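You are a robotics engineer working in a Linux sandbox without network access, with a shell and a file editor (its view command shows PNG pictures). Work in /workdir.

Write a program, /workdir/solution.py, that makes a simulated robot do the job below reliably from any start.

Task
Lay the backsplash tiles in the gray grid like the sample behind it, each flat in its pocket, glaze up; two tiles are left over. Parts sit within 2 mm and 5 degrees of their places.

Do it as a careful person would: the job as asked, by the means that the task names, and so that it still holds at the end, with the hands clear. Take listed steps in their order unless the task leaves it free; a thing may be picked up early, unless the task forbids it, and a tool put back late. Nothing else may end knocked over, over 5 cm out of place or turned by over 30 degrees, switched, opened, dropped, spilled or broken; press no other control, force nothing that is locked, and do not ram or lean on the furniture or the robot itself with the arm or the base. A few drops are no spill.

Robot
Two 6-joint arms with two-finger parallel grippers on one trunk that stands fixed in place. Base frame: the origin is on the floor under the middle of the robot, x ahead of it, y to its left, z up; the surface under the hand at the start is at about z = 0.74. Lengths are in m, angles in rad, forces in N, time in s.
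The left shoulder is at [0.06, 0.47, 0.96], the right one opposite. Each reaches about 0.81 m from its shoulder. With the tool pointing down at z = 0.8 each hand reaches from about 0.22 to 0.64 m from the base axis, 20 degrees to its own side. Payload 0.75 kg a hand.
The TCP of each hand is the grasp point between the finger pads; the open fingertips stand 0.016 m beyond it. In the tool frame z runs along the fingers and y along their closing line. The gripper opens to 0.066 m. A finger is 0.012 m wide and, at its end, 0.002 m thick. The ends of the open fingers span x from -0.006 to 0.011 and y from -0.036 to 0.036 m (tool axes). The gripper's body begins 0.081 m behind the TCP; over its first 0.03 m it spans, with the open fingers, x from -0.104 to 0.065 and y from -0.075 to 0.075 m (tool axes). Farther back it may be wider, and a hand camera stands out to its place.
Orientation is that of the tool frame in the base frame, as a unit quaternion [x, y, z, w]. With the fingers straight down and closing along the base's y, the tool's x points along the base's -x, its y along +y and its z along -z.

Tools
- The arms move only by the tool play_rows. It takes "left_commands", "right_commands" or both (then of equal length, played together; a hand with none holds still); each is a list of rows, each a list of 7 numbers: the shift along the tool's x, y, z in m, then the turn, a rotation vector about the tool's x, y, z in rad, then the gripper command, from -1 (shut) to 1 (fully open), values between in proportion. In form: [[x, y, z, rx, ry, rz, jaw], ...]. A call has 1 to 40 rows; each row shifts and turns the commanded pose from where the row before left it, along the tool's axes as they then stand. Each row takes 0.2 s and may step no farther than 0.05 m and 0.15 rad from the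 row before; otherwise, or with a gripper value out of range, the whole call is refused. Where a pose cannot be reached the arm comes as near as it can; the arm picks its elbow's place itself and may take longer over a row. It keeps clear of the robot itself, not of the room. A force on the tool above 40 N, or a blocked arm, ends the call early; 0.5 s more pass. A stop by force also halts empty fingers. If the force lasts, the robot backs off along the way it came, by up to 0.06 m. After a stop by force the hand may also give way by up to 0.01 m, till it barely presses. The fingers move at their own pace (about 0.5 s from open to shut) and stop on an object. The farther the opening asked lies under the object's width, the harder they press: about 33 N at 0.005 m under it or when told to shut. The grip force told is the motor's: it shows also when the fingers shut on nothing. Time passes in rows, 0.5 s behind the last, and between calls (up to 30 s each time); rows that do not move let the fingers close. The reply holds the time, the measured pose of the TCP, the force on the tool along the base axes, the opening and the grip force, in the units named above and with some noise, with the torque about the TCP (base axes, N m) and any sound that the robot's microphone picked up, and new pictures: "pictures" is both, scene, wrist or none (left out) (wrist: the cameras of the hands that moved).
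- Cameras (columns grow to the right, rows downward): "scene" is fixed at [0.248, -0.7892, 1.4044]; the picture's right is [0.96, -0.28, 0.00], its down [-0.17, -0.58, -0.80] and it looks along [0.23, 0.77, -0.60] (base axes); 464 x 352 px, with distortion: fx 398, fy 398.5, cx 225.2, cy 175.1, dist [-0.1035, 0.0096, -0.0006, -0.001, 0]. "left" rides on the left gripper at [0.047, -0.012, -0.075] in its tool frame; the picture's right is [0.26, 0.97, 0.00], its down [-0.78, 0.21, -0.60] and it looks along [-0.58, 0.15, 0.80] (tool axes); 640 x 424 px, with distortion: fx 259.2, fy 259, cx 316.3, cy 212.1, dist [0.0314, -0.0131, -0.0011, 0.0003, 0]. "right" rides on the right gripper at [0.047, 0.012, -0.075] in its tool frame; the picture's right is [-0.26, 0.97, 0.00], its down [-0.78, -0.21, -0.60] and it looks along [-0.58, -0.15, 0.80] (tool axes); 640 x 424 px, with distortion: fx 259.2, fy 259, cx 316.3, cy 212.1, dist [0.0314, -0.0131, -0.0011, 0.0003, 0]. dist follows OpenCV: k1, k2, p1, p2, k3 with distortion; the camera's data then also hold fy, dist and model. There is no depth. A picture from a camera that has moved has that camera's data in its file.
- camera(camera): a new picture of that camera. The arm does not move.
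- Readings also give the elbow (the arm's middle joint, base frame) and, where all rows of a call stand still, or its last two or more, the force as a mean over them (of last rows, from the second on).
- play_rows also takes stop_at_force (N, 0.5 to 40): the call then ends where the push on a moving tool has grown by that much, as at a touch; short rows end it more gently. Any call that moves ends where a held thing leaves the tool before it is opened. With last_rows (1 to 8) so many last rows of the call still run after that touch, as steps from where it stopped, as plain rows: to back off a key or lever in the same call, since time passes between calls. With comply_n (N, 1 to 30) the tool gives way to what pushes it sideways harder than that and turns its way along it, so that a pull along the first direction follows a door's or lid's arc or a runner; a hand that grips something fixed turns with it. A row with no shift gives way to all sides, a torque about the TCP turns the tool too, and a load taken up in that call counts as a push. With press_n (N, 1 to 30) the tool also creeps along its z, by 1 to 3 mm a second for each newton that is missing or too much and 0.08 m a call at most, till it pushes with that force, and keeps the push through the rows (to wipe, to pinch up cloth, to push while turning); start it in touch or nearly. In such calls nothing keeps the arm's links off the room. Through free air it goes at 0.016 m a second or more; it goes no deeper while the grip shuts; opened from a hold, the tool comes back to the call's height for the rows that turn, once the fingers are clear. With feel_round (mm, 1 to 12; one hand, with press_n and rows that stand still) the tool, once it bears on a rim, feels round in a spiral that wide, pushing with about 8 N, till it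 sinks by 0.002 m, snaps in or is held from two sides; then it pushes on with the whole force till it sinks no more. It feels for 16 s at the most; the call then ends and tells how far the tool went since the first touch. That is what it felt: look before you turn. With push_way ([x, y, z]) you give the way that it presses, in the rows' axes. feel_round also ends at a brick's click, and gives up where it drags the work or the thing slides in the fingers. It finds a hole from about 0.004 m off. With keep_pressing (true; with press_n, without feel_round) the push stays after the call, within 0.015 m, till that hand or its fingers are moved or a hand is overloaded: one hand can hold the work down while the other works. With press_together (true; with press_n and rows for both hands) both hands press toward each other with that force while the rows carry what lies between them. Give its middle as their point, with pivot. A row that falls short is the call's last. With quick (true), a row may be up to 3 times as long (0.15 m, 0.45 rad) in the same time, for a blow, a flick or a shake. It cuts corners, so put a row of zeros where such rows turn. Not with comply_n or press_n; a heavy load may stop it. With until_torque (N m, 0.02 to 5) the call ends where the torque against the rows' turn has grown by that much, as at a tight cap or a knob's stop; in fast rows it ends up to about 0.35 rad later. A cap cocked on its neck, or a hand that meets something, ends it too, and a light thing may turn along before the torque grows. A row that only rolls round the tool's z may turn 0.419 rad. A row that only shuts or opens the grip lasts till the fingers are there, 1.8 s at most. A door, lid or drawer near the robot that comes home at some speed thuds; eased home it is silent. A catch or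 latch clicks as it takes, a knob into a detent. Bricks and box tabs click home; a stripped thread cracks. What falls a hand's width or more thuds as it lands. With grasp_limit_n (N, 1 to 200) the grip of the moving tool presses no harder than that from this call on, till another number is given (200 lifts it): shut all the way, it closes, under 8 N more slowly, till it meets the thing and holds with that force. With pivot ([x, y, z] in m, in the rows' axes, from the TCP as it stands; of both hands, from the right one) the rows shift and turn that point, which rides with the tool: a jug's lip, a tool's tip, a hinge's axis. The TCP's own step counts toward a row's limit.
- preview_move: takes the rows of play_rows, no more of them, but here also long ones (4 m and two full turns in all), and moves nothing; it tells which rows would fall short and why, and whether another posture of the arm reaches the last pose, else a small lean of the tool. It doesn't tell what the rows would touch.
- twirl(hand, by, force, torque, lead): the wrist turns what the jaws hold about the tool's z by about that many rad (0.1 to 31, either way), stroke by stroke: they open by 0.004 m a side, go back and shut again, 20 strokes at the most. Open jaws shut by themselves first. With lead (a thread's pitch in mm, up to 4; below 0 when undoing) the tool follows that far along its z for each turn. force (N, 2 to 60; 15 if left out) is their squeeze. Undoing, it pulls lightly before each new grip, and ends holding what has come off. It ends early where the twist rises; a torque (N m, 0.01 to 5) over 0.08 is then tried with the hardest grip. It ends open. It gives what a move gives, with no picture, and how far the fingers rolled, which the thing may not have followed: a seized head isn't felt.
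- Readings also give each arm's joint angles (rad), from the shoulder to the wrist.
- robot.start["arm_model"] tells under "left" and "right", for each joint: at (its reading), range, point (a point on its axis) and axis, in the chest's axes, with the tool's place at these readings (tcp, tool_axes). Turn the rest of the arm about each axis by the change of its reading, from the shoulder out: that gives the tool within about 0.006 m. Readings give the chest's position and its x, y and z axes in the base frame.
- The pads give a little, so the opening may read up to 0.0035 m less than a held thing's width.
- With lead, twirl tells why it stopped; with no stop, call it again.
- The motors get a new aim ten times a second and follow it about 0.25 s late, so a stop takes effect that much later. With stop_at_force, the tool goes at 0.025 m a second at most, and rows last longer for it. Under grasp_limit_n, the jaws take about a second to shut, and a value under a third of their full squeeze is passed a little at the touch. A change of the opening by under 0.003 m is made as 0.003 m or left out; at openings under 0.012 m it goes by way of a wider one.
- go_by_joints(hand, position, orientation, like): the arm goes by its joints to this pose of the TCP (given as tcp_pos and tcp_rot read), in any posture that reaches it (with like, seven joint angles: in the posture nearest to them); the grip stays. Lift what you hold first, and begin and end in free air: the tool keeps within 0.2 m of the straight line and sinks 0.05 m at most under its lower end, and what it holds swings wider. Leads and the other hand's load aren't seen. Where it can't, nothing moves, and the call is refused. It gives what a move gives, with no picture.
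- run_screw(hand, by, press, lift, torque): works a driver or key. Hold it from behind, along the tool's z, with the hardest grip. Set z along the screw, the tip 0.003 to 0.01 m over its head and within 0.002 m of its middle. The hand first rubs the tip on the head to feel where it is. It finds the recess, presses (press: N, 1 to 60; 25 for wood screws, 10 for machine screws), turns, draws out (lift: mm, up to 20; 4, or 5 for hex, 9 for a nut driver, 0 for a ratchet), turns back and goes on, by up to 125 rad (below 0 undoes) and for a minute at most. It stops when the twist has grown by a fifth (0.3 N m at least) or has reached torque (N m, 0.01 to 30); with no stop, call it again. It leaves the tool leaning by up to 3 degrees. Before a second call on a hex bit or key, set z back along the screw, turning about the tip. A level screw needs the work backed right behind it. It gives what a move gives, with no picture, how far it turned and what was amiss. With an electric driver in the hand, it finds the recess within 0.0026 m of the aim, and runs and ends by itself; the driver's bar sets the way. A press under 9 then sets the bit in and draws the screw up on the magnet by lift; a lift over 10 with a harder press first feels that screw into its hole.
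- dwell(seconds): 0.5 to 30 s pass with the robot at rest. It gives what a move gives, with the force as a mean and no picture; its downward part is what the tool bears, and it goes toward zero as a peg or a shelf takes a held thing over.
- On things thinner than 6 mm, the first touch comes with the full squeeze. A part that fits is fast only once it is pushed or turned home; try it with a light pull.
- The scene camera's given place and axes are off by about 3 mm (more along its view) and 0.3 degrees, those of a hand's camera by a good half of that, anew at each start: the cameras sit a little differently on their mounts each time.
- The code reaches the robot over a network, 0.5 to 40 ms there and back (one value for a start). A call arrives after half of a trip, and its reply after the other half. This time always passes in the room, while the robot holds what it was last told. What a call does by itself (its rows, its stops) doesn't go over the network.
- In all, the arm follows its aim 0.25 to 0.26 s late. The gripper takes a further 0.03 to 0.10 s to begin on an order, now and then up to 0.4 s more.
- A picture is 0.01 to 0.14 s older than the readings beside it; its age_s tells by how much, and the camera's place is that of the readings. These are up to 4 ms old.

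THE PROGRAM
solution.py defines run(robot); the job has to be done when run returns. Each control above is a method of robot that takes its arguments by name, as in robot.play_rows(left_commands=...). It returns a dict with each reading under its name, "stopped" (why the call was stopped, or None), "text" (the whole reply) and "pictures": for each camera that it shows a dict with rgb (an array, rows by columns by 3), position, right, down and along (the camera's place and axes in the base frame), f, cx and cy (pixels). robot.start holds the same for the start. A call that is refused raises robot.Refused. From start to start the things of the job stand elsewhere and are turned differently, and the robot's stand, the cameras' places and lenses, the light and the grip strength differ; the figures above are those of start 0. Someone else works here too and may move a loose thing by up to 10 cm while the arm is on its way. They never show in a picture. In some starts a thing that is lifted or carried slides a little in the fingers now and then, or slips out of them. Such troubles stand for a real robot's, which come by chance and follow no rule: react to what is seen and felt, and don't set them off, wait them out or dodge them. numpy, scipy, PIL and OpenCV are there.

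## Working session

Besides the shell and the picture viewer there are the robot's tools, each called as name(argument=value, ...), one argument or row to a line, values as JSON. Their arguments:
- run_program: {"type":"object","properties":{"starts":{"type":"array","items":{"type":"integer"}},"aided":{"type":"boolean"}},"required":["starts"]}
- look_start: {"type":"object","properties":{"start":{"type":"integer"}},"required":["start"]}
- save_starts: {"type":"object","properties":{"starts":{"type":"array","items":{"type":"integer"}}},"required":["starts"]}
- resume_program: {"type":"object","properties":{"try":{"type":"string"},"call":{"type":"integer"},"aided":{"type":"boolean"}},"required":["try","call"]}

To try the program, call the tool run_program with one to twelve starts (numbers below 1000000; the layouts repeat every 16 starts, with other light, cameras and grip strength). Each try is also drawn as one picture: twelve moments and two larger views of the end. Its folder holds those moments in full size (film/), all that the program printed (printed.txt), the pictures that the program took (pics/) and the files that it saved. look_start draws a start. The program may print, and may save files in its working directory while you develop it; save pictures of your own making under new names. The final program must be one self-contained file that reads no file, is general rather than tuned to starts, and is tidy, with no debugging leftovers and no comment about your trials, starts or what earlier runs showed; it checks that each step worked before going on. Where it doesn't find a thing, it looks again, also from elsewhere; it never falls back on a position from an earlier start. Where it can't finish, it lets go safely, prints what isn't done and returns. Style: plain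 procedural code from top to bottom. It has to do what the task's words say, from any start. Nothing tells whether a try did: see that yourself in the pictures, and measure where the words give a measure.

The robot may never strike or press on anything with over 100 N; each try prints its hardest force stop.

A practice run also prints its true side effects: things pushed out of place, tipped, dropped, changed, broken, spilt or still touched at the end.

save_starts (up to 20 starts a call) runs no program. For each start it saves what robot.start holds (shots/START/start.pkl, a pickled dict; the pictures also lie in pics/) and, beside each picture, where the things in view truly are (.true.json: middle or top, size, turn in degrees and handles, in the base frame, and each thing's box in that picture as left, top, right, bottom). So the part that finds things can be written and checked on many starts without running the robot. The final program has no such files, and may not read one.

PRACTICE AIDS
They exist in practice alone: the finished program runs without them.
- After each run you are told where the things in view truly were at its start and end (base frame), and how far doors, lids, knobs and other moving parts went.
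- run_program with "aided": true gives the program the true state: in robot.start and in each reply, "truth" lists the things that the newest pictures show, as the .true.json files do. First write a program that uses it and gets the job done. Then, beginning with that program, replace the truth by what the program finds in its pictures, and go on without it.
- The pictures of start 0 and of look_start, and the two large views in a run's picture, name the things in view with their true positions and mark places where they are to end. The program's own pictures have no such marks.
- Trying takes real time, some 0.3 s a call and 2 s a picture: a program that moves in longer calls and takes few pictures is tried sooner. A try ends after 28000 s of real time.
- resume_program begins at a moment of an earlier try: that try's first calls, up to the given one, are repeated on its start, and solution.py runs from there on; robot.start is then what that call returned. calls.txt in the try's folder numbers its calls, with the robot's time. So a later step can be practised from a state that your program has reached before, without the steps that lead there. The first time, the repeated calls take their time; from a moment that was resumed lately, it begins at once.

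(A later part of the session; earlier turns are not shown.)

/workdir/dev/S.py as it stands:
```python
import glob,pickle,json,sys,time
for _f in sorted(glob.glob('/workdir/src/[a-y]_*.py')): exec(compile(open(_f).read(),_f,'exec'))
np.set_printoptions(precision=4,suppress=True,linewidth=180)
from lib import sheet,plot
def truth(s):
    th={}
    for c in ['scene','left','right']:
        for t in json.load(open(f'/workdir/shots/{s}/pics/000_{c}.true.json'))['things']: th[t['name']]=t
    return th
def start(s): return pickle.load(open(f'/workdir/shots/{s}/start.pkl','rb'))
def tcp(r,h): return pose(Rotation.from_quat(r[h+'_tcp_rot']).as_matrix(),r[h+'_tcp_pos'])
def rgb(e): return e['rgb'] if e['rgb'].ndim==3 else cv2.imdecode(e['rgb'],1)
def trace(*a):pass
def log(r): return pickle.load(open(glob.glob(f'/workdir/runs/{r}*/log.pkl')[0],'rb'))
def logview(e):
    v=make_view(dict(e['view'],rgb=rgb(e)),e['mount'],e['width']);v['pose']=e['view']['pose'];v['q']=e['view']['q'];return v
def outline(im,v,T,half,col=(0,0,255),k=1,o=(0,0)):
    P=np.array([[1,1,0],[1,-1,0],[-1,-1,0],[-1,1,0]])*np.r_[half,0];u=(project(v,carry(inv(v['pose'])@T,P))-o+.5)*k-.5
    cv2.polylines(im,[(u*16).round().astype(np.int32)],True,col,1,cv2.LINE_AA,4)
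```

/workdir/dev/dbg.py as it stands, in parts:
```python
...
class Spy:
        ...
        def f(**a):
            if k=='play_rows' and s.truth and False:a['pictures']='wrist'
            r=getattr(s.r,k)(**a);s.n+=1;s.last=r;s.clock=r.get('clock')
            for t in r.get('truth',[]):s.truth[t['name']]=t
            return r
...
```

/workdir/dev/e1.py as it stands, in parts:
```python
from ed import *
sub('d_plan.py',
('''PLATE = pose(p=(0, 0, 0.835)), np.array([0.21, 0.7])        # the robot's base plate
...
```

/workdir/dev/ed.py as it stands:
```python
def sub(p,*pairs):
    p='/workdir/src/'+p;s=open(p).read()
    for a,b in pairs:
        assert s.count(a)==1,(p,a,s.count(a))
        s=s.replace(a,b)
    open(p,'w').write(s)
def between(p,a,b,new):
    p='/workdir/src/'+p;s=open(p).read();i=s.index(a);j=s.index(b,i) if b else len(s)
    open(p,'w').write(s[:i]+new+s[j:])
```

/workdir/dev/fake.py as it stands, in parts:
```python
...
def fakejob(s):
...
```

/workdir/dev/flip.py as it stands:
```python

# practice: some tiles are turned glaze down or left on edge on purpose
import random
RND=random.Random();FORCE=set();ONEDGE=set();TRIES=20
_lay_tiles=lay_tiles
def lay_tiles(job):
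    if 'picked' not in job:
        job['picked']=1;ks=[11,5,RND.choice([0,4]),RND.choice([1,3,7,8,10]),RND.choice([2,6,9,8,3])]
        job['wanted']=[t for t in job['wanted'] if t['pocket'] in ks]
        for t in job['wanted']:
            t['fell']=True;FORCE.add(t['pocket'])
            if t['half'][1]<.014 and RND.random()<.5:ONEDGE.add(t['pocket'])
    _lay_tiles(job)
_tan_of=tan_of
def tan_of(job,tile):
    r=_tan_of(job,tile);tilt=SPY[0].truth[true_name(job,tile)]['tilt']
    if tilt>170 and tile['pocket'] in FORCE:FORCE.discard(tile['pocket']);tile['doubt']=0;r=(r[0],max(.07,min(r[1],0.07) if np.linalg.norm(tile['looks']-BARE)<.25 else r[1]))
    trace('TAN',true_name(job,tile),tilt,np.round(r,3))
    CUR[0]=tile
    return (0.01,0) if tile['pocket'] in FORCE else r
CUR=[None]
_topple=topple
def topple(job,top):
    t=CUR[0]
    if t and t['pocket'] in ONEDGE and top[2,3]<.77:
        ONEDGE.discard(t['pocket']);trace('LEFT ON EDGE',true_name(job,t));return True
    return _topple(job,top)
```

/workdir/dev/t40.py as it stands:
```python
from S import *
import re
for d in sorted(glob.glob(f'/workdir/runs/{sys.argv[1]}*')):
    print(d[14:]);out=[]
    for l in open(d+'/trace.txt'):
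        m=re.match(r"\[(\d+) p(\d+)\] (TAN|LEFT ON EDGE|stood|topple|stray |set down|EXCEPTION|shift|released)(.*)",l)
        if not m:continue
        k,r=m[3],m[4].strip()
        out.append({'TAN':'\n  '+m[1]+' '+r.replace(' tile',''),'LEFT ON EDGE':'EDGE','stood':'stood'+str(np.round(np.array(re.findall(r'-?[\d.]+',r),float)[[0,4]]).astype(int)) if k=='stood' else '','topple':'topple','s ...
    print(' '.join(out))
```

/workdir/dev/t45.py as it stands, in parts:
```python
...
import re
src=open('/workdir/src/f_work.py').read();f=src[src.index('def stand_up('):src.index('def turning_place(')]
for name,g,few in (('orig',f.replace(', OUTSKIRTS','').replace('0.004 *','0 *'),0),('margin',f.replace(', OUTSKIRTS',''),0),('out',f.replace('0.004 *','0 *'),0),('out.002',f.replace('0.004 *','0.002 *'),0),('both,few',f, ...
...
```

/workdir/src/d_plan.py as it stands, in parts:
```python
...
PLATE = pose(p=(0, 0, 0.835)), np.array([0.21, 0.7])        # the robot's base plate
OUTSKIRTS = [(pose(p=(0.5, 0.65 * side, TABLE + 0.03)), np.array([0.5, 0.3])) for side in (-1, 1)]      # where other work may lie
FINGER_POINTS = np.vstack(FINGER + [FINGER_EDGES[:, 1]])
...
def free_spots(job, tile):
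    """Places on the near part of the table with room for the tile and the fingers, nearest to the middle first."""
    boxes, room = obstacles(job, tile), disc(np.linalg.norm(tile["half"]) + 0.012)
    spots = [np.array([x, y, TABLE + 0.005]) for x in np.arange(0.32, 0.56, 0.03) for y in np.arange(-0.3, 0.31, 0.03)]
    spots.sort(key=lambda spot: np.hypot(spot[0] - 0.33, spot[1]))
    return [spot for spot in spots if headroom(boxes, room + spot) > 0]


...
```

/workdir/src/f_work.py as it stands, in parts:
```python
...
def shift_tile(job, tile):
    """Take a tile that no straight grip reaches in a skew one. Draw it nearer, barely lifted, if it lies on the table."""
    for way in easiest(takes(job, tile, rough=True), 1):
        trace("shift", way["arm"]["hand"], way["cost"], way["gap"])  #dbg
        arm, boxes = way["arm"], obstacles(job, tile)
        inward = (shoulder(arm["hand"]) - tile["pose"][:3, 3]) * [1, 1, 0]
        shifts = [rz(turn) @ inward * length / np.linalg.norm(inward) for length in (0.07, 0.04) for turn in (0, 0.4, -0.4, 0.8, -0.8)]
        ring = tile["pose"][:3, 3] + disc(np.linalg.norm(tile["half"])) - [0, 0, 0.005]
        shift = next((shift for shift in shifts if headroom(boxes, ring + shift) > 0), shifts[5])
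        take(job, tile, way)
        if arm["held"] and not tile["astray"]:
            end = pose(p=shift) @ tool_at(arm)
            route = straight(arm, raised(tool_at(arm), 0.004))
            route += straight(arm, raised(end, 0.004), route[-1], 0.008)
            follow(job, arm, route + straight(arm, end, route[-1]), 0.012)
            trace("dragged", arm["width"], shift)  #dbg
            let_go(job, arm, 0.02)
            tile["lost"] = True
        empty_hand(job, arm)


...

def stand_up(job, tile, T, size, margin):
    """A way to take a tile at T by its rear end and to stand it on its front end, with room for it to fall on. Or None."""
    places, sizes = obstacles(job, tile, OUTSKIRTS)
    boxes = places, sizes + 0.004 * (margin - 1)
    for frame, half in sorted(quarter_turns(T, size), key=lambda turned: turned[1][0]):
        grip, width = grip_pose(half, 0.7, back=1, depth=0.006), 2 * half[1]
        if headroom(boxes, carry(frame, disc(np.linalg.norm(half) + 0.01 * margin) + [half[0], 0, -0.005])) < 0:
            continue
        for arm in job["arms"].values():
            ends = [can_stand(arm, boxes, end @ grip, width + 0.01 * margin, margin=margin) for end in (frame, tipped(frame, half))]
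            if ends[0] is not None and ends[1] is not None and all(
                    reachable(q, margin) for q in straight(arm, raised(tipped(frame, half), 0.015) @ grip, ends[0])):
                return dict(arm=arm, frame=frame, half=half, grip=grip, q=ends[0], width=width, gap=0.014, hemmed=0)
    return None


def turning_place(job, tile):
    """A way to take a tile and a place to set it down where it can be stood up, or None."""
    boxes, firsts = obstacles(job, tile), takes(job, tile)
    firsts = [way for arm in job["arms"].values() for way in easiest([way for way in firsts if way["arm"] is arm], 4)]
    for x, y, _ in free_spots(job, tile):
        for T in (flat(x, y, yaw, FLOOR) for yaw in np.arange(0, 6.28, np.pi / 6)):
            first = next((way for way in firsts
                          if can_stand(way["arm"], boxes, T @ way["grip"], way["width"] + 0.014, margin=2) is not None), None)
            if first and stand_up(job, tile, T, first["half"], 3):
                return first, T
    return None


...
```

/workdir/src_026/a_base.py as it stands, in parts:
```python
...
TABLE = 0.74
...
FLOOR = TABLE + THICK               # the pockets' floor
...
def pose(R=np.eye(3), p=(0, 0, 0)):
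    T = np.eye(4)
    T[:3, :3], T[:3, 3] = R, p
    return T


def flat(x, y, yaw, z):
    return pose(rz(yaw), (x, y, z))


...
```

run_program(
  starts=[100,104,111,49,43],
  aided=true,
)

```text
start 100: the program ran to its end; ended at 2183 s after 1144 calls; force stops 0; side effects: none; picture: runs/027_start100/film.png
truly, at the start (base frame, m): laying grid middle [0.585, -0.106, 0.748], turned -91.0 degrees; large cream tile middle [0.474, -0.295, 0.746], turned 11.0 degrees; short brown tile middle [0.446, 0.138, 0.746], turned 3.0 degrees; square teal tile middle [0.434, -0.043, 0.746], turned -89.0 degrees; short black tile middle [0.603, -0.322, 0.746], turned -97.0 degrees; square white tile middle [0.633, 0.092, 0.746], turned -90.0 degrees; short white tile middle [0.521, -0.455, 0.746], turned -31.0 degrees; square black tile middle [0.69, -0.3, 0.746], turned -87.0 degrees; short teal tile middle [0.533, 0.092, 0.746], turned 1.0 degrees; small yellow tile middle [0.472, 0.081, 0.746], turned -68.0 degrees; long brown tile middle [0.697, -0.389, 0.746], turned -118.0 degrees; small teal tile middle [0.506, -0.396, 0.746], turned -124.0 degrees; small cream tile middle [0.538, 0.18, 0.746], turned -101.0 degrees; mosaic sample middle [0.762, -0.107, 0.817], turned -80.0 degrees
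truly, at the end (base frame, m): laying grid middle [0.549, -0.065, 0.748], turned -103.0 degrees; large cream tile middle [0.592, -0.003, 0.758], turned 77.0 degrees; short brown tile middle [0.446, 0.138, 0.746], turned 3.0 degrees; square teal tile middle [0.569, -0.098, 0.758], turned -103.0 degrees; short black tile middle [0.603, -0.322, 0.746], turned -97.0 degrees; square white tile middle [0.633, 0.092, 0.746], turned -90.0 degrees; short white tile middle [0.544, 0.038, 0.758], turned 167.0 degrees; square black tile middle [0.69, -0.3, 0.746], turned -87.0 degrees; short teal tile middle [0.533, 0.092, 0.746], turned 1.0 degrees; small yellow tile middle [0.526, -0.102, 0.758], turned -13.0 degrees; long brown tile middle [0.697, -0.389, 0.746], turned -118.0 degrees; small teal tile middle [0.506, -0.396, 0.746], turned -124.0 degrees; small cream tile middle [0.485, -0.151, 0.758], turned -103.0 degrees; scrap tray middle [0.57, -0.56, 0.751], turned -90.0 degrees
Not done: no tile is seated in the pocket that begins in row 1, column 4 of the grid.
Not done: no tile is seated in the pocket that begins in row 1, column 7 of the grid.
Not done: no tile is seated in the pocket that begins in row 2, column 7 of the grid.
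Not done: no tile is seated in the pocket that begins in row 3, column 2 of the grid.
Not done: no tile is seated in the pocket that begins in row 3, column 4 of the grid.
Not done: no tile is seated in the pocket that begins in row 4, column 4 of the grid.
Not done: no tile is seated in the pocket that begins in row 4, column 7 of the grid.
calls 1144 pics 218 real 916 cpu 128

start 104: the program ran to its end; ended at 3256 s after 1608 calls; force stops 0; side effects: bs tile8 on the floor; bs tile11 on the floor; picture: runs/027_start104/film.png
truly, at the start (base frame, m): laying grid middle [0.539, -0.054, 0.748], turned -37.0 degrees; large cream tile middle [0.397, -0.25, 0.746], turned -22.0 degrees; short brown tile middle [0.368, 0.209, 0.746], turned -44.0 degrees; square teal tile middle [0.495, 0.129, 0.746], turned -89.0 degrees; short black tile middle [0.567, -0.344, 0.746], turned -34.0 degrees; square white tile middle [0.565, 0.14, 0.746], turned -87.0 degrees; short white tile middle [0.493, -0.403, 0.746], turned -18.0 degrees; square black tile middle [0.573, -0.247, 0.746], turned -91.0 degrees; short teal tile middle [0.497, 0.243, 0.746], turned -1.0 degrees; small yellow tile middle [0.432, 0.144, 0.746], turned -70.0 degrees; long brown tile middle [0.653, -0.284, 0.746], turned -74.0 degrees; small teal tile middle [0.419, -0.335, 0.746], turned -102.0 degrees; small cream tile middle [0.63, 0.281, 0.746], turned -101.0 degrees; small white tile middle [0.64, 0.225, 0.746], turned -90.0 degrees; square brown tile middle [0.665, 0.14, 0.746], turned -90.0 degrees
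truly, at the end (base frame, m): laying grid middle [0.539, -0.054, 0.748], turned -37.0 degrees; large cream tile middle [0.397, -0.25, 0.746], turned -22.0 degrees; short brown tile middle [0.375, 0.213, 0.746], turned -32.0 degrees; square teal tile middle [0.495, 0.129, 0.746], turned -89.0 degrees; short black tile middle [0.567, -0.344, 0.746], turned -34.0 degrees; square white tile middle [0.607, -0.104, 0.758], turned 53.0 degrees; short white tile middle [0.443, -0.018, 0.758], turned 53.0 degrees; square black tile middle [0.573, -0.247, 0.746], turned -91.0 degrees; short teal tile middle [0.497, 0.243, 0.746], turned -1.0 degrees; long brown tile middle [0.653, -0.284, 0.746], turned -74.0 degrees; small teal tile middle [0.419, -0.335, 0.746], turned -102.0 degrees; scrap tray middle [0.52, -0.51, 0.751], turned -90.0 degrees; tap handle middle [0.523, -0.66, 0.876], turned -90.0 degrees; brass ferrule middle [0.523, -0.66, 0.836], turned -90.0 degrees; faucet bonnet middle [0.523, -0.66, 0.817], turned -90.0 degrees; small white tile middle [0.64, 0.225, 0.746], turned -90.0 degrees
The right arm was stopped: stopped in row 6 (right hand): the arm was blocked (arm near the robot's body); the commanded pose is now the measured one
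Not done: no tile is seated in the pocket that begins in row 1, column 1 of the grid.
Not done: no tile is seated in the pocket that begins in row 1, column 4 of the grid.
Not done: no tile is seated in the pocket that begins in row 1, column 5 of the grid.
Not done: no tile is seated in the pocket that begins in row 1, column 7 of the grid.
Not done: no tile is seated in the pocket that begins in row 3, column 2 of the grid.
Not done: no tile is seated in the pocket that begins in row 3, column 4 of the grid.
Not done: no tile is seated in the pocket that begins in row 3, column 6 of the grid.
Not done: no tile is seated in the pocket that begins in row 4, column 4 of the grid.
Not done: no tile is seated in the pocket that begins in row 4, column 7 of the grid.
Not done: no tile is seated in the pocket that begins in row 4, column 8 of the grid.
calls 1608 pics 395 real 1570 cpu 403

start 111: the program ran to its end; ended at 3766 s after 1815 calls; force stops 0; side effects: bs tile11 on the floor; picture: runs/027_start111/film.png
truly, at the start (base frame, m): laying grid middle [0.53, 0.001, 0.748], turned -93.0 degrees; large cream tile middle [0.332, -0.09, 0.746], turned -24.0 degrees; short brown tile middle [0.343, 0.255, 0.746], turned 29.0 degrees; square teal tile middle [0.392, 0.065, 0.746], turned -116.0 degrees; short black tile middle [0.432, -0.188, 0.746], turned -102.0 degrees; square white tile middle [0.432, 0.187, 0.746], turned -81.0 degrees; short white tile middle [0.356, -0.34, 0.746], turned -131.0 degrees; square black tile middle [0.508, -0.179, 0.746], turned 109.0 degrees; short teal tile middle [0.537, 0.194, 0.746], turned 20.0 degrees; small yellow tile middle [0.337, 0.195, 0.746], turned -75.0 degrees; long brown tile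 middle [0.575, -0.209, 0.746], turned -94.0 degrees; small teal tile middle [0.455, -0.26, 0.746], turned 153.0 degrees; small cream tile middle [0.501, 0.336, 0.746], turned 86.0 degrees
truly, at the end (base frame, m): laying grid middle [0.508, 0.016, 0.748], turned -92.0 degrees; large cream tile middle [0.332, -0.09, 0.746], turned -24.0 degrees; short brown tile middle [0.343, 0.255, 0.746], turned 29.0 degrees; square teal tile middle [0.535, -0.013, 0.758], turned -92.0 degrees; short black tile middle [0.548, -0.069, 0.758], turned -92.0 degrees; square white tile middle [0.504, -0.068, 0.758], turned -93.0 degrees; short white tile middle [0.163, -0.417, 0.746], turned -166.0 degrees; square black tile middle [0.508, -0.179, 0.746], turned 109.0 degrees; short teal tile middle [0.537, 0.194, 0.746], turned 20.0 degrees; small yellow tile middle [0.337, 0.195, 0.746], turned -75.0 degrees; long brown tile middle [0.575, -0.209, 0.746], turned -94.0 degrees; small teal tile middle [0.455, -0.26, 0.746], turned 153.0 degrees; scrap tray middle [0.47, -0.46, 0.751], turned -90.0 degrees; tap handle middle [0.473, -0.61, 0.876], turned -90.0 degrees; brass ferrule middle [0.473, -0.61, 0.836], turned -90.0 degrees; faucet bonnet middle [0.473, -0.61, 0.817], turned -90.0 degrees
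The left arm was stopped: stopped in row 9 (left hand): the held thing left the tool; the commanded pose is now the measured one
The left arm was stopped: stopped in row 8 (left hand): the arm was blocked (arm near the robot's body); the commanded pose is now the measured one
The right arm was stopped: stopped in row 2 (right hand): the arm was blocked (hand on the robot's body); the commanded pose is now the measured one
Not done: no tile is seated in the pocket that begins in row 1, column 1 of the grid.
Not done: no tile is seated in the pocket that begins in row 1, column 4 of the grid.
Not done: no tile is seated in the pocket that begins in row 3, column 1 of the grid.
Not done: no tile is seated in the pocket that begins in row 3, column 2 of the grid.
Not done: no tile is seated in the pocket that begins in row 3, column 4 of the grid.
Not done: no tile is seated in the pocket that begins in row 3, column 6 of the grid.
Not done: no tile is seated in the pocket that begins in row 4, column 4 of the grid.
Not done: no tile is seated in the pocket that begins in row 4, column 7 of the grid.
Not done: no tile is seated in the pocket that begins in row 4, column 8 of the grid.
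calls 1815 pics 436 real 1787 cpu 465

start 49: the program ran to its end; ended at 1792 s after 924 calls; force stops 0; side effects: none; picture: runs/027_start49/film.png
truly, at the start (base frame, m): laying grid middle [0.499, 0.029, 0.748], turned -94.0 degrees; large cream tile middle [0.457, -0.157, 0.746], turned -8.0 degrees; short brown tile middle [0.407, 0.393, 0.746], turned -29.0 degrees; square teal tile middle [0.349, 0.178, 0.746], turned 174.0 degrees; short black tile middle [0.583, -0.249, 0.746], turned -120.0 degrees; square white tile middle [0.52, 0.209, 0.746], turned -98.0 degrees; short white tile middle [0.356, -0.166, 0.746], turned -11.0 degrees; square black tile middle [0.55, -0.15, 0.746], turned -95.0 degrees; short teal tile middle [0.437, 0.248, 0.746], turned 29.0 degrees; small yellow tile middle [0.505, 0.275, 0.746], turned 67.0 degrees; long brown tile middle [0.669, -0.225, 0.746], turned -63.0 degrees; small teal tile middle [0.408, -0.248, 0.746], turned -69.0 degrees; small cream tile middle [0.643, 0.3, 0.746], turned -89.0 degrees; small white tile middle [0.59, 0.325, 0.746], turned -90.0 degrees; square brown tile middle [0.615, 0.24, 0.746], turned -90.0 degrees
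truly, at the end (base frame, m): laying grid middle [0.499, 0.029, 0.748], turned -94.0 degrees; large cream tile middle [0.531, 0.097, 0.758], turned -94.0 degrees; short brown tile middle [0.407, 0.393, 0.746], turned -29.0 degrees; square teal tile middle [0.525, 0.0, 0.758], turned 86.0 degrees; short black tile middle [0.583, -0.249, 0.746], turned -120.0 degrees; square white tile middle [0.52, 0.209, 0.746], turned -98.0 degrees; short white tile middle [0.478, 0.128, 0.758], turned 176.0 degrees; square black tile middle [0.55, -0.15, 0.746], turned -95.0 degrees; short teal tile middle [0.437, 0.248, 0.746], turned 29.0 degrees; small yellow tile middle [0.481, -0.011, 0.758], turned 176.0 degrees; long brown tile middle [0.669, -0.225, 0.746], turned -63.0 degrees; small teal tile middle [0.408, -0.248, 0.746], turned -69.0 degrees; small cream tile middle [0.45, -0.066, 0.758], turned 86.0 degrees; scrap tray middle [0.47, -0.41, 0.751], turned -90.0 degrees; small white tile middle [0.59, 0.325, 0.746], turned -90.0 degrees; square brown tile middle [0.615, 0.24, 0.746], turned -90.0 degrees
Not done: no tile is seated in the pocket that begins in row 1, column 4 of the grid.
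Not done: no tile is seated in the pocket that begins in row 1, column 7 of the grid.
Not done: no tile is seated in the pocket that begins in row 2, column 7 of the grid.
Not done: no tile is seated in the pocket that begins in row 3, column 2 of the grid.
Not done: no tile is seated in the pocket that begins in row 3, column 4 of the grid.
Not done: no tile is seated in the pocket that begins in row 4, column 4 of the grid.
Not done: no tile is seated in the pocket that begins in row 4, column 7 of the grid.
calls 924 pics 184 real 787 cpu 110

start 43: the program ran to its end; ended at 5283 s after 2661 calls; force stops 0; side effects: bs tile5 on the floor; bs tile11 on the floor; picture: runs/027_start43/film.png
truly, at the start (base frame, m): laying grid middle [0.449, -0.016, 0.748], turned -104.0 degrees; large cream tile middle [0.418, -0.205, 0.746], turned 5.0 degrees; short brown tile middle [0.448, 0.315, 0.746], turned 9.0 degrees; square teal tile middle [0.407, 0.18, 0.746], turned 41.0 degrees; short black tile middle [0.584, -0.246, 0.746], turned -101.0 degrees; square white tile middle [0.52, 0.185, 0.746], turned -70.0 degrees; short white tile middle [0.529, -0.338, 0.746], turned 26.0 degrees; square black tile middle [0.524, -0.203, 0.746], turned -89.0 degrees; short teal tile middle [0.514, 0.257, 0.746], turned -2.0 degrees; small yellow tile middle [0.344, 0.266, 0.746], turned 154.0 degrees; long brown tile middle [0.641, -0.248, 0.746], turned -87.0 degrees; small teal tile middle [0.336, -0.267, 0.746], turned -81.0 degrees; small cream tile middle [0.521, 0.346, 0.746], turned -62.0 degrees; small white tile middle [0.59, 0.275, 0.746], turned -90.0 degrees; square brown tile middle [0.615, 0.19, 0.746], turned -90.0 degrees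; mosaic sample middle [0.712, -0.031, 0.817], turned -110.0 degrees
truly, at the end (base frame, m): laying grid middle [0.449, -0.016, 0.748], turned -104.0 degrees; large cream tile middle [0.418, -0.205, 0.746], turned 5.0 degrees; short brown tile middle [0.45, 0.313, 0.746], turned 3.0 degrees; square teal tile middle [0.407, 0.18, 0.746], turned 41.0 degrees; short black tile middle [0.583, -0.246, 0.746], turned -102.0 degrees; square white tile middle [0.182, 0.429, 0.746], turned -70.0 degrees; square black tile middle [0.524, -0.203, 0.746], turned -89.0 degrees; short teal tile middle [0.435, -0.013, 0.758], turned 77.0 degrees; small yellow tile middle [0.343, 0.266, 0.746], turned 155.0 degrees; long brown tile middle [0.227, 0.402, 0.746], turned -102.0 degrees; small teal tile middle [0.336, -0.267, 0.746], turned -81.0 degrees; scrap tray middle [0.47, -0.46, 0.751], turned -90.0 degrees; tap handle middle [0.473, -0.61, 0.876], turned -90.0 degrees; faucet bonnet middle [0.473, -0.61, 0.817], turned -90.0 degrees; small white tile middle [0.59, 0.275, 0.746], turned -90.0 degrees; square brown tile middle [0.615, 0.19, 0.746], turned -90.0 degrees
The right arm was stopped: stopped in row 2 (right hand): the arm was blocked (arm near the robot's body); the commanded pose is now the measured one
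The right arm was stopped: stopped in row 7 (right hand): the arm was blocked (arm near the robot's body); the commanded pose is now the measured one
The left arm was stopped: stopped in row 6 (left hand): the arm was blocked (arm near the robot's body); the commanded pose is now the measured one
Not done: no tile is seated in the pocket that begins in row 1, column 1 of the grid.
Not done: no tile is seated in the pocket that begins in row 1, column 4 of the grid.
Not done: no tile is seated in the pocket that begins in row 1, column 5 of the grid.
Not done: no tile is seated in the pocket that begins in row 1, column 7 of the grid.
Not done: no tile is seated in the pocket that begins in row 2, column 7 of the grid.
Not done: no tile is seated in the pocket that begins in row 3, column 1 of the grid.
Not done: no tile is seated in the pocket that begins in row 3, column 2 of the grid.
Not done: no tile is seated in the pocket that begins in row 3, column 6 of the grid.
Not done: no tile is seated in the pocket that begins in row 4, column 4 of the grid.
Not done: no tile is seated in the pocket that begins in row 4, column 7 of the grid.
Not done: no tile is seated in the pocket that begins in row 4, column 8 of the grid.
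calls 2661 pics 712 real 2439 cpu 673
```

```bash
cd /workdir/dev; python t40.py 027 | cut -c1-200 | awk 'NR<140'
```

```text
027_start100

  87 small yellow 0 [-0.03  0.41] put 
  119 small yellow 0 [-0.05  0.41] stood[1 6] topple 
  167 small yellow 180 [0.81 0.41] stood[0 3] topple 
  213 small yellow 0 [-0.13  0.41] LAID 
  289 square teal 0 [-0.13  0.45] put 
  325 square teal 0 [-0.09  0.45] stood[0 2] topple 
  368 square teal 180 [0.89 0.45] stood[1 6] topple 
  413 square teal 0 [-0.18  0.45] LAID 
  463 small cream 0 [0.03 0.08] put 
  496 small cream 0 [0.06 0.08] stood[0 2] EDGE stray:yes 90 topple 
  557 small cream 180 [0.13 0.07] stood[ 0 -5] topple 
  599 small cream 0 [0.03 0.09] LAID 
  646 short white 0 [-0.01  0.12] put 
  677 short white 0 [0.01 0.12] stood[0 8] topple 
  720 short white 180 [0.25 0.07] put 
  754 short white 180 [0.21 0.12] stood[0 5] topple 
  796 short white 0 [0.02 0.15] LAID 
  851 large cream 0 [0.07 0.12] put 
  881 large cream 0 [0.12 0.12] stood[1 2] topple 
  928 large cream 180 [0.26 0.07] put 
  959 large cream 180 [0.25 0.12] stood[0 3] topple 
  1005 large cream 0 [0.18 0.18] put 
  1037 large cream 0 [0.12 0.18] LAID
027_start104

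  87 small yellow 0 [-0.04  0.33] 
  97 square white 0 [0.02 0.09] put 
  131 square white 0 [0.02 0.09] stood[ 0 -2] topple 
  172 square white 180 [0.11 0.07] put 
  209 square white 180 [0.05 0.09] put 
  237 small cream 0 [-0.01  0.09] 
  248 short white 0 [-0.03  0.12] LAID 
  298 small yellow 0 [0.04 0.33] shift 
  329 small yellow 0 [0.05 0.33] shift 
  361 small yellow 0 [0.04 0.33] shift 
  392 small yellow 0 [0.02 0.33] shift 
  424 small yellow 0 [-0.13  0.33] shift 
  454 small yellow 0 [-0.28  0.33] shift stray:no 0 stray:no 0 stray:no 0 stray:no 0 stray:no 0 stray:no 0 stray:yes 0 
  670 small yellow 0 [0.   0.33] stray:no 0 stray:no 0 stray:no 0 
  776 small cream 0 [-0.01  0.09] shift 
  810 small cream 0 [0.   0.09] shift 
  840 small cream 0 [0.   0.09] shift 
  871 small cream 0 [-0.    0.09] shift 
  901 small cream 0 [-0.    0.09] shift stray:yes 0 
  933 small cream 0 [-0.    0.09] shift put 
  963 short white 0 [-0.01  0.12] put 
  991 short white 0 [-0.    0.12] stood[1 1] topple 
  1038 short white 180 [0.15 0.12] put 
  1069 small cream 0 [0.03 0.09] shift 
  1107 small cream 0 [0.02 0.09] shift 
  1143 small cream 0 [0.03 0.09] shift 
  1178 small cream 0 [-0.    0.09] shift 
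  1208 small cream 0 [0.07 0.09] shift 
  1239 small cream 0 [0.01 0.09] shift 
  1270 small cream 0 [0.03 0.09] shift stray:no 180 stray:no 180 stray:no 180 stray:no 180 stray:no 180 stray:no 180 
  1481 short white 180 [0.19 0.12] stood[1 1] topple 
  1527 short white 0 [0.   0.13] LAID
027_start111

  80 square teal 0 [0.04 0.49] 
  123 square teal 0 [0.   0.49] put 
  156 square teal 0 [0.02 0.49] stood[ 0 -5] topple 
  201 square teal 180 [0.91 0.49] put 
  232 square white 0 [0.   0.13] 
  241 small cream 0 [-0.    0.09] 
  253 short black 0 [-0.06  0.24] 
  262 short white 0 [0.   0.13] 
  273 square teal 180 [0.91 0.49] stood[1 9] topple 
  316 square teal 0 [-0.04  0.49] LAID 
  395 square white 0 [0.02 0.13] put 
  428 square white 0 [0.02 0.13] stood[1 2] topple 
  472 square white 180 [0.2  0.13] put 
  504 small cream 0 [-0.01  0.09] shift 
  535 small cream 0 [-0.01  0.09] shift 
  565 small cream 0 [0.01 0.09] shift 
  598 small cream 0 [0.02 0.09] shift 
  632 small cream 0 [0.05 0.09] shift stray:no 0 stray:no 0 stray:no 0 stray:no 0 stray:no 0 stray:no 0 stray:yes 0 
  841 small cream 0 [0.   0.09] stray:no 0 stray:no 0 stray:no 0 stray:no 0 
  1016 short black 0 [-0.04  0.24] put 
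  1044 short black 0 [-0.05  0.24] stood[ 1 -8] topple 
  1089 short black 180 [0.45 0.24] put 
  1120 short white 0 [-0.01  0.13] shift 
  1153 short white 0 [0.01 0.13] shift 
  1184 short white 0 [0.03 0.13] shift 
  1218 short white 0 [0.07 0.13] shift stray:no 0 stray:no 0 stray:no 0 stray:no 0 stray:no 0 stray:no 0 stray:no 0 stray:no 0 
  1577 square white 180 [0.2  0.13] stood[1 9] topple 
  1620 square white 0 [0.04 0.14] put LAID 
  1704 short black 180 [0.44 0.24] stood[1 0] topple 
  1744 short black 0 [-0.02  0.24] LAID
027_start43

  88 short teal 0 [0.02 0.52] 
  99 long brown 0 [-0.14  0.25] 
  110 square white 0 [0.01 0.1 ] 
  119 small cream 0 [0.03 0.08] 
  130 short white 0 [0.02 0.12] 
  141 short teal 0 [-0.01  0.52] shift 
  173 short teal 0 [0.03 0.52] stood[ 1 -1] topple 
  213 short teal 180 [1.03 0.52] shift 
  244 short teal 180 [1.02 0.52] shift 
  274 short teal 180 [1.02 0.52] shift stray:yes 180 
  304 short teal 180 [1.02 0.52] shift put 
  337 long brown 0 [-0.17  0.25] shift 
  370 long brown 0 [-0.06  0.25] shift 
  402 long brown 0 [-0.06  0.25] shift 
  435 long brown 0 [-0.04  0.25] shift stray:yes 0 
  466 long brown 0 [-0.11  0.25] shift put 
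  495 square white 0 [-0.   0.1] shift 
  527 square white 0 [0.01 0.1 ] shift 
  560 square white 0 [0.02 0.1 ] shift 
  591 square white 0 [0.01 0.1 ] shift 
  622 square white 0 [-0.01  0.1 ] shift 
  653 square white 0 [-0.01  0.1 ] shift 
  684 square white 0 [0.02 0.1 ] shift 
  715 square white 0 [0.06 0.1 ] shift stray:no 0 stray:no 0 stray:no 0 stray:no 0 stray:no 0 stray:no 0 
  988 small cream 0 [0.04 0.08] shift 
  1022 small cream 0 [0.03 0.08] shift 
  1052 small cream 0 [0.05 0.08] shift 
  1082 small cream 0 [0.04 0.08] shift 
  1115 small cream 0 [0.07 0.08] shift stray:no 0 stray:no 0 stray:no 0 stray:no 0 stray:no 0 stray:no 0 stray:no 0 stray:no 0 stray:no 0 stray:no 0 stray:no 0 stray:no 0 
  1507 short white 0 [0.01 0.12] shift 
  1538 short white 0 [0.01 0.12] shift 
  1568 short white 0 [0.   0.12] shift 
  1600 short white 0 [0.04 0.12] shift 
  1631 short white 0 [0.06 0.12] shift stray:no 0 stray:no 0 stray:no 0 stray:no 0 stray:no 0 stray:no 0 stray:no 0 stray:no 0 
  1971 short teal 180 [1.04 0.52] shift 
  2007 short teal 180 [1.05 0.52] shift 
  2043 short teal 180 [1.05 0.52] shift 
  2078 short teal 180 [1.06 0.52] shift 
  2110 short teal 180 [1.02 0.52] shift 
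  2142 short teal 180 [1.04 0.52] shift 
  2173 short teal 179 [1.03 0.52] shift 
  2204 short teal 180 [1.06 0.52] shift stray:yes 180 
  2237 short teal 180 [1.15 0.52] shift put put 
  2274 long brown 0 [-0.06  0.25] shift 
  2305 long brown 0 [-0.14  0.25] shift 
  2335 long brown 0 [-0.16  0.25] shift 
```

```bash
cd /workdir/dev; cat fake.py; cat > t46.py <<'E'
from fake import *
import S
src=open('/workdir/src/f_work.py').read();f=src[src.index('def stand_up('):src.index('def turning_place(')]
def places(job,t,half):
    out=[]
    for x,y,_ in free_spots(job,t):
        for yaw in np.arange(0,6.28,np.pi/6):
            w=S.stand_up(job,t,flat(x,y,yaw,FLOOR),half,3)
            if w:out.append((round(x,2),round(y,2)))
    return out
for name,g,ys,h in (('orig',f.replace(', OUTSKIRTS','').replace('0.004 *','0 *'),0,0),('both',f,.35,.03),('both.38',f,.38,.022),('m2 .38',f.replace('0.004 *','0.002 *'),.38,.022)):
    exec(g,S.__dict__)
    S.OUTSKIRTS=[(pose(p=(0.5,(ys+.3)*side,TABLE+h)),np.array([0.5,0.3])) for side in(-1,1)]
    o=[]
    for s in range(0,16):
        job=fakejob(s);al=job['tiles']
        t=[t for t in al if t['pocket']==1][0]
        job['tiles']=[t]+[o for o in al if o['pocket'] is None]+[dict(o,laid=True) for o in al if o['pocket'] not in(None,1)]
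        p=places(job,t,t['half']);o.append(f"{sum(y>0 for x,y in p)}/{sum(y<0 for x,y in p)}")
    print(name,*o,flush=True)
E
timeout 570 python t46.py
```

```text
from S import *
NAMES=['large cream','short brown','square teal','short black','square white','short white','square black','short teal','small yellow','long brown','small teal','small cream']
SAMP={0:(0.667,-0.072,-88),1:(0.716,-0.008,-126),2:(0.694,-0.153,-86),3:(0.688,-0.094,-88),4:(0.737,-0.111,-82),5:(0.679,-0.059,-99),6:(0.659,-0.08,-97),7:(0.751,-0.067,-121),8:(0.763,-0.101,-81),9:(0.687,-0.078,-83),10:(0.725,-0.041,-83),11:(0.689,-0.02,-111),12:(0.721,-0.105,-105),13:(0.693,0.012,-96),14:(0.788,-0.031,-65),15:(0.705,-0.078,-69)}
def fakejob(s):
    st=start(s);th=truth(s);g=th['laying grid']
    job=dict(arms={h:new_arm(st,h) for h in SIDE},grid=flat(*g['centre'][:2],np.radians(g['yaw']),FLOOR),sample=flat(*SAMP[s][:2],np.radians(SAMP[s][2]),TABLE),tiles=[],drawn=np.zeros(3),slides=0)
    for n,t in th.items():
        if n.endswith(' tile'):
            job['tiles'].append(dict(name=n[:-5],pose=flat(*t['centre'][:2],np.radians(t['yaw']),FLOOR),half=np.array(t['size'][:2])/2,laid=False,lost=False,astray=False,checked=False,approaches=[],waits=False,tries=0,stops=0,pocket=NAMES.index(n[:-5]) if n[:-5] in NAMES else None))
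    take_readings(job,st)
    return job
orig 298/194 188/266 268/172 294/12 304/200 226/230 274/104 268/266 292/268 264/78 292/220 208/158 238/226 136/244 286/280 250/260
both 104/40 20/44 60/0 90/0 126/66 12/12 62/4 80/86 84/52 46/0 86/18 20/6 34/34 8/24 112/106 60/60
both.38 170/66 44/86 142/14 178/0 196/102 76/50 130/12 116/128 162/98 116/6 174/46 40/12 60/64 20/64 156/160 100/96
m2 .38 188/86 66/110 162/24 188/2 204/114 106/68 146/24 138/140 176/122 144/14 184/64 58/28 96/82 30/86 174/178 124/112
```

```bash
cd /workdir/runs; grep -h -B1 -A0 "\] shift" 02[0-5]*/trace.txt | cut -c1-150 | grep -v "^--" | head -60; grep -c "=====" 02[45]*/trace.txt | head -30
```

```text
[804 p136] ===== long brown tile False None
[804 p136] shift right 7.841792963765011 0.014
[698 p127] ===== long brown tile False None
[698 p127] shift right 5.534916585906625 0.014
[796 p143] ===== short teal tile False None
[796 p143] shift left 2.403212860037041 0.014
[868 p154] ===== long brown tile False None
[868 p154] shift right 3.259736046642936 0.014
[651 p107] ===== short black tile True None
[651 p107] shift left 5.242084362501078 0.0025
[665 p109] ===== short black tile True None
[665 p109] shift left 5.242084362501078 0.0025
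[676 p111] ===== short black tile True None
[676 p111] shift left 5.242084362501078 0.0025
[693 p113] ===== short black tile True None
[693 p113] shift left 5.242084362501078 0.0025
[703 p115] ===== short black tile True None
[703 p115] shift left 5.242084362501078 0.0025
[714 p117] ===== short black tile True None
[714 p117] shift left 5.242084362501078 0.0025
[731 p119] ===== short black tile True None
[731 p119] shift left 5.242084362501078 0.0025
[744 p121] ===== short black tile True None
[744 p121] shift left 5.242084362501078 0.0025
[755 p123] ===== short black tile True None
[755 p123] shift left 5.242084362501078 0.0025
[766 p125] ===== short black tile True None
[766 p125] shift left 5.242084362501078 0.0025
[902 p151] ===== long brown tile False None
[902 p151] shift right 4.8475261316529545 0.014
[600 p111] ===== long brown tile False None
[600 p111] shift right 1.4759073168969254 0.014
[667 p124] ===== long brown tile False None
[667 p124] shift right 2.0506321987514906 0.014
[768 p129] ===== long brown tile False None
[768 p129] shift right 6.287623419040459 0.014
[1074 p212] ===== long brown tile False None
[1074 p212] shift right 8.065319358425128 0.014
[1304 p230] ===== long brown tile False None
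[1304 p230] shift right 4.80600772734929 0.014
[1121 p210] ===== long brown tile False None
[1121 p210] shift right 2.049690959455307 0.014
[1145 p196] ===== long brown tile False None
[1145 p196] shift right 6.313342476816793 0.014
[824 p156] ===== long brown tile False None
[824 p156] shift right 5.96560652393448 0.014
[1186 p230] ===== long brown tile False None
[1186 p230] shift right 3.2270701254657825 0.014
[999 p173] ===== long brown tile False None
[999 p173] shift right 4.882592439937973 0.014
[870 p150] ===== long brown tile False None
[870 p150] shift right 7.967493528629738 0.014
[724 p131] ===== long brown tile False None
[724 p131] shift right 6.768516016026455 0.014
[704 p124] ===== square black tile False None
[704 p124] shift right 0.9741487741716722 0.014
[749 p139] ===== long brown tile False None
[749 p139] shift right 3.2860893469916115 0.014
[721 p134] ===== long brown tile False None
[721 p134] shift right 7.916313896408486 0.014
024_start43/trace.txt:14
024_start45/trace.txt:14
024_start47/trace.txt:18
024_start48/trace.txt:21
024_start49/trace.txt:19
024_start50/trace.txt:15
024_start51/trace.txt:17
024_start52/trace.txt:26
024_start53/trace.txt:13
024_start54/trace.txt:16
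024_start55/trace.txt:21
024_start56/trace.txt:22
025_start52/trace.txt:17
025_start64/trace.txt:19
025_start68/trace.txt:16
025_start71/trace.txt:19
025_start74/trace.txt:18
025_start78/trace.txt:21
025_start90/trace.txt:17
025_start94/trace.txt:22
```

```bash
cd /workdir/dev; cat > e3.py <<'E'
from ed import *
sub('d_plan.py',('pose(p=(0.5, 0.65 * side, TABLE + 0.03))','pose(p=(0.5, 0.68 * side, TABLE + 0.02))'))
sub('f_work.py',('sizes + 0.004 * (margin - 1)','sizes + 0.002 * (margin - 1)'),
('''"""Take a tile that no straight grip reaches in a skew one. Draw it nearer, barely lifted, if it lies on the table."""''',
 '''"""Bring a tile to where it is easier to handle, in a skew grip if need be. A far one is drawn nearer, barely lifted."""'''),
('if arm["held"] and not tile["astray"]:\n','if arm["held"] and not tile["astray"] and tile["pose"][0, 3] > 0.52:\n'))
E
python e3.py; cd ..; sh dev/mk.sh dev/flip.py; python -c "import ast;ast.parse(open('solution.py').read())"
```

```text
(no output)
```

run_program(
  starts=[104,111,43,37],
  aided=true,
)

```text
start 104: the program ran to its end; ended at 1968 s after 1095 calls; force stops 0; side effects: none; picture: runs/028_start104/film.png
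truly, at the start (base frame, m): laying grid middle [0.539, -0.054, 0.748], turned -37.0 degrees; large cream tile middle [0.397, -0.25, 0.746], turned -22.0 degrees; short brown tile middle [0.368, 0.209, 0.746], turned -44.0 degrees; square teal tile middle [0.495, 0.129, 0.746], turned -89.0 degrees; short black tile middle [0.567, -0.344, 0.746], turned -34.0 degrees; square white tile middle [0.565, 0.14, 0.746], turned -87.0 degrees; short white tile middle [0.493, -0.403, 0.746], turned -18.0 degrees; square black tile middle [0.573, -0.247, 0.746], turned -91.0 degrees; short teal tile middle [0.497, 0.243, 0.746], turned -1.0 degrees; small yellow tile middle [0.432, 0.144, 0.746], turned -70.0 degrees; long brown tile middle [0.653, -0.284, 0.746], turned -74.0 degrees; small teal tile middle [0.419, -0.335, 0.746], turned -102.0 degrees; small cream tile middle [0.63, 0.281, 0.746], turned -101.0 degrees; small white tile middle [0.64, 0.225, 0.746], turned -90.0 degrees; square brown tile middle [0.665, 0.14, 0.746], turned -90.0 degrees
truly, at the end (base frame, m): laying grid middle [0.539, -0.054, 0.748], turned -36.0 degrees; large cream tile middle [0.5, 0.01, 0.758], turned 143.0 degrees; short brown tile middle [0.544, -0.023, 0.758], turned -126.0 degrees; square teal tile middle [0.495, 0.129, 0.746], turned -89.0 degrees; short black tile middle [0.567, -0.344, 0.746], turned -34.0 degrees; square white tile middle [0.565, 0.14, 0.746], turned -87.0 degrees; short white tile middle [0.443, -0.019, 0.758], turned 53.0 degrees; square black tile middle [0.573, -0.247, 0.746], turned -91.0 degrees; short teal tile middle [0.497, 0.243, 0.746], turned -1.0 degrees; small yellow tile middle [0.564, -0.091, 0.758], turned -36.0 degrees; long brown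 tile middle [0.653, -0.284, 0.746], turned -74.0 degrees; small teal tile middle [0.419, -0.335, 0.746], turned -102.0 degrees; small cream tile middle [0.592, -0.146, 0.758], turned -37.0 degrees; scrap tray middle [0.52, -0.51, 0.751], turned -90.0 degrees; tap handle middle [0.523, -0.66, 0.876], turned -90.0 degrees; brass ferrule middle [0.523, -0.66, 0.836], turned -90.0 degrees
The right arm was stopped: stopped in row 6 (right hand): the held thing left the tool; the commanded pose is now the measured one
Not done: no tile is seated in the pocket that begins in row 1, column 5 of the grid.
Not done: no tile is seated in the pocket that begins in row 1, column 7 of the grid.
Not done: no tile is seated in the pocket that begins in row 2, column 7 of the grid.
Not done: no tile is seated in the pocket that begins in row 3, column 2 of the grid.
Not done: no tile is seated in the pocket that begins in row 3, column 4 of the grid.
Not done: no tile is seated in the pocket that begins in row 4, column 4 of the grid.
Not done: no tile is seated in the pocket that begins in row 4, column 7 of the grid.
calls 1095 pics 213 real 661 cpu 62

start 111: the program ran to its end; ended at 2061 s after 1183 calls; force stops 0; side effects: none; picture: runs/028_start111/film.png
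truly, at the start (base frame, m): laying grid middle [0.53, 0.001, 0.748], turned -93.0 degrees; large cream tile middle [0.332, -0.09, 0.746], turned -24.0 degrees; short brown tile middle [0.343, 0.255, 0.746], turned 29.0 degrees; square teal tile middle [0.392, 0.065, 0.746], turned -116.0 degrees; short black tile middle [0.432, -0.188, 0.746], turned -102.0 degrees; square white tile middle [0.432, 0.187, 0.746], turned -81.0 degrees; short white tile middle [0.356, -0.34, 0.746], turned -131.0 degrees; square black tile middle [0.508, -0.179, 0.746], turned 109.0 degrees; short teal tile middle [0.537, 0.194, 0.746], turned 20.0 degrees; small yellow tile middle [0.337, 0.195, 0.746], turned -75.0 degrees; long brown tile middle [0.575, -0.209, 0.746], turned -94.0 degrees; small teal tile middle [0.455, -0.26, 0.746], turned 153.0 degrees; small cream tile middle [0.501, 0.336, 0.746], turned 86.0 degrees
truly, at the end (base frame, m): laying grid middle [0.52, 0.01, 0.748], turned -92.0 degrees; large cream tile middle [0.315, -0.008, 0.746], turned -23.0 degrees; short brown tile middle [0.343, 0.255, 0.746], turned 29.0 degrees; square teal tile middle [0.392, 0.065, 0.746], turned -116.0 degrees; short white tile middle [0.496, 0.109, 0.758], turned -3.0 degrees; square black tile middle [0.508, -0.179, 0.746], turned 109.0 degrees; short teal tile middle [0.537, 0.194, 0.746], turned 20.0 degrees; small yellow tile middle [0.337, 0.195, 0.746], turned -75.0 degrees; long brown tile middle [0.575, -0.209, 0.746], turned -94.0 degrees; scrap tray middle [0.47, -0.46, 0.751], turned -90.0 degrees; tap handle middle [0.473, -0.61, 0.876], turned -90.0 degrees; brass ferrule middle [0.473, -0.61, 0.836], turned -90.0 degrees; faucet bonnet middle [0.473, -0.61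, 0.817], turned -90.0 degrees; square brown tile middle [0.615, 0.19, 0.746], turned -90.0 degrees
Not done: no tile is seated in the pocket that begins in row 1, column 1 of the grid.
Not done: no tile is seated in the pocket that begins in row 1, column 4 of the grid.
Not done: no tile is seated in the pocket that begins in row 1, column 5 of the grid.
Not done: no tile is seated in the pocket that begins in row 3, column 2 of the grid.
Not done: no tile is seated in the pocket that begins in row 3, column 4 of the grid.
Not done: no tile is seated in the pocket that begins in row 3, column 6 of the grid.
Not done: no tile is seated in the pocket that begins in row 4, column 4 of the grid.
calls 1183 pics 238 real 706 cpu 74

start 43: the program ran to its end; ended at 2978 s after 1740 calls; force stops 0; side effects: none; picture: runs/028_start43/film.png
truly, at the start (base frame, m): laying grid middle [0.449, -0.016, 0.748], turned -104.0 degrees; large cream tile middle [0.418, -0.205, 0.746], turned 5.0 degrees; short brown tile middle [0.448, 0.315, 0.746], turned 9.0 degrees; square teal tile middle [0.407, 0.18, 0.746], turned 41.0 degrees; short black tile middle [0.584, -0.246, 0.746], turned -101.0 degrees; square white tile middle [0.52, 0.185, 0.746], turned -70.0 degrees; short white tile middle [0.529, -0.338, 0.746], turned 26.0 degrees; square black tile middle [0.524, -0.203, 0.746], turned -89.0 degrees; short teal tile middle [0.514, 0.257, 0.746], turned -2.0 degrees; small yellow tile middle [0.344, 0.266, 0.746], turned 154.0 degrees; long brown tile middle [0.641, -0.248, 0.746], turned -87.0 degrees; small teal tile middle [0.336, -0.267, 0.746], turned -81.0 degrees; small cream tile middle [0.521, 0.346, 0.746], turned -62.0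 degrees; small white tile middle [0.59, 0.275, 0.746], turned -90.0 degrees; square brown tile middle [0.615, 0.19, 0.746], turned -90.0 degrees; mosaic sample middle [0.712, -0.031, 0.817], turned -110.0 degrees
truly, at the end (base frame, m): laying grid middle [0.449, -0.016, 0.748], turned -104.0 degrees; large cream tile middle [0.418, -0.205, 0.746], turned 5.0 degrees; short brown tile middle [0.479, -0.009, 0.758], turned -14.0 degrees; square teal tile middle [0.407, 0.18, 0.746], turned 41.0 degrees; short black tile middle [0.584, -0.246, 0.746], turned -101.0 degrees; square white tile middle [0.325, -0.002, 0.746], turned 90.0 degrees; short white tile middle [0.445, 0.086, 0.758], turned 166.0 degrees; square black tile middle [0.524, -0.203, 0.746], turned -89.0 degrees; short teal tile middle [0.514, 0.257, 0.746], turned -2.0 degrees; small yellow tile middle [0.425, -0.053, 0.758], turned -103.0 degrees; long brown tile middle [0.641, -0.248, 0.746], turned -87.0 degrees; small teal tile middle [0.336, -0.267, 0.746], turned -81.0 degrees; small cream tile middle [0.385, -0.101, 0.758], turned -13.0 degrees; scrap tray middle [0.47, -0.46, 0.751], turned -90.0 degrees; tap handle middle [0.473, -0.61, 0.876], turned -90.0 degrees; faucet bonnet middle [0.473, -0.61, 0.817], turned -90.0 degrees
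Not done: no tile is seated in the pocket that begins in row 1, column 1 of the grid.
Not done: no tile is seated in the pocket that begins in row 1, column 5 of the grid.
Not done: no tile is seated in the pocket that begins in row 1, column 7 of the grid.
Not done: no tile is seated in the pocket that begins in row 2, column 7 of the grid.
Not done: no tile is seated in the pocket that begins in row 3, column 2 of the grid.
Not done: no tile is seated in the pocket that begins in row 3, column 4 of the grid.
Not done: no tile is seated in the pocket that begins in row 4, column 4 of the grid.
Not done: no tile is seated in the pocket that begins in row 4, column 7 of the grid.
calls 1740 pics 357 real 1111 cpu 113

start 37: the program ran to its end; ended at 5885 s after 3018 calls; force stops 0; side effects: bf scrap was pushed out of place; picture: runs/028_start37/film.png
truly, at the start (base frame, m): laying grid middle [0.397, -0.012, 0.748], turned -12.0 degrees; large cream tile middle [0.391, -0.165, 0.746], turned -20.0 degrees; short brown tile middle [0.454, 0.361, 0.746], turned 1.0 degrees; square teal tile middle [0.365, 0.16, 0.746], turned -71.0 degrees; short black tile middle [0.51, -0.293, 0.746], turned -69.0 degrees; square white tile middle [0.52, 0.148, 0.746], turned -101.0 degrees; short white tile middle [0.531, -0.36, 0.746], turned -17.0 degrees; square black tile middle [0.545, -0.204, 0.746], turned -94.0 degrees; short teal tile middle [0.534, 0.225, 0.746], turned -146.0 degrees; small yellow tile middle [0.442, 0.191, 0.746], turned -56.0 degrees; long brown tile middle [0.626, -0.325, 0.746], turned -84.0 degrees; small teal tile middle [0.408, -0.239, 0.746], turned -85.0 degrees; small cream tile middle [0.565, 0.344, 0.746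], turned -75.0 degrees; small white tile middle [0.59, 0.275, 0.746], turned -90.0 degrees; square brown tile middle [0.615, 0.19, 0.746], turned -90.0 degrees; mosaic sample middle [0.704, -0.066, 0.817], turned -98.0 degrees
truly, at the end (base frame, m): laying grid middle [0.397, -0.015, 0.748], turned -12.0 degrees; large cream tile middle [0.381, -0.147, 0.746], turned 0.0 degrees; short brown tile middle [0.39, 0.015, 0.758], turned -102.0 degrees; square teal tile middle [0.365, 0.16, 0.746], turned -71.0 degrees; square white tile middle [0.52, 0.148, 0.746], turned -101.0 degrees; short white tile middle [0.422, 0.244, 0.752], turned 87.0 degrees; square black tile middle [0.545, -0.204, 0.746], turned -94.0 degrees; short teal tile middle [0.44, 0.095, 0.746], turned 1.0 degrees; small yellow tile middle [0.442, 0.191, 0.746], turned -56.0 degrees; long brown tile middle [0.323, -0.238, 0.746], turned -89.0 degrees; small cream tile middle [0.483, -0.077, 0.758], turned -102.0 degrees; tap handle middle [0.473, -0.61, 0.876], turned -90.0 degrees; faucet bonnet middle [0.473, -0.61, 0.817], turned -90.0 degrees; small white tile middle [0.59, 0.275, 0.746], turned -90.0 degrees; scrap tray middle [0.394, -0.038, 0.772], turned -106.0 degrees; square brown tile middle [0.615, 0.19, 0.746], turned -90.0 degrees
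Not done: no tile is seated in the pocket that begins in row 1, column 1 of the grid.
Not done: no tile is seated in the pocket that begins in row 1, column 4 of the grid.
Not done: no tile is seated in the pocket that begins in row 1, column 5 of the grid.
Not done: no tile is seated in the pocket that begins in row 1, column 7 of the grid.
Not done: no tile is seated in the pocket that begins in row 2, column 7 of the grid.
Not done: no tile is seated in the pocket that begins in row 3, column 1 of the grid.
Not done: no tile is seated in the pocket that begins in row 3, column 2 of the grid.
Not done: no tile is seated in the pocket that begins in row 3, column 4 of the grid.
Not done: no tile is seated in the pocket that begins in row 3, column 6 of the grid.
Not done: no tile is seated in the pocket that begins in row 4, column 4 of the grid.
Not done: no tile is seated in the pocket that begins in row 4, column 7 of the grid.
calls 3018 pics 643 real 2090 cpu 233
```

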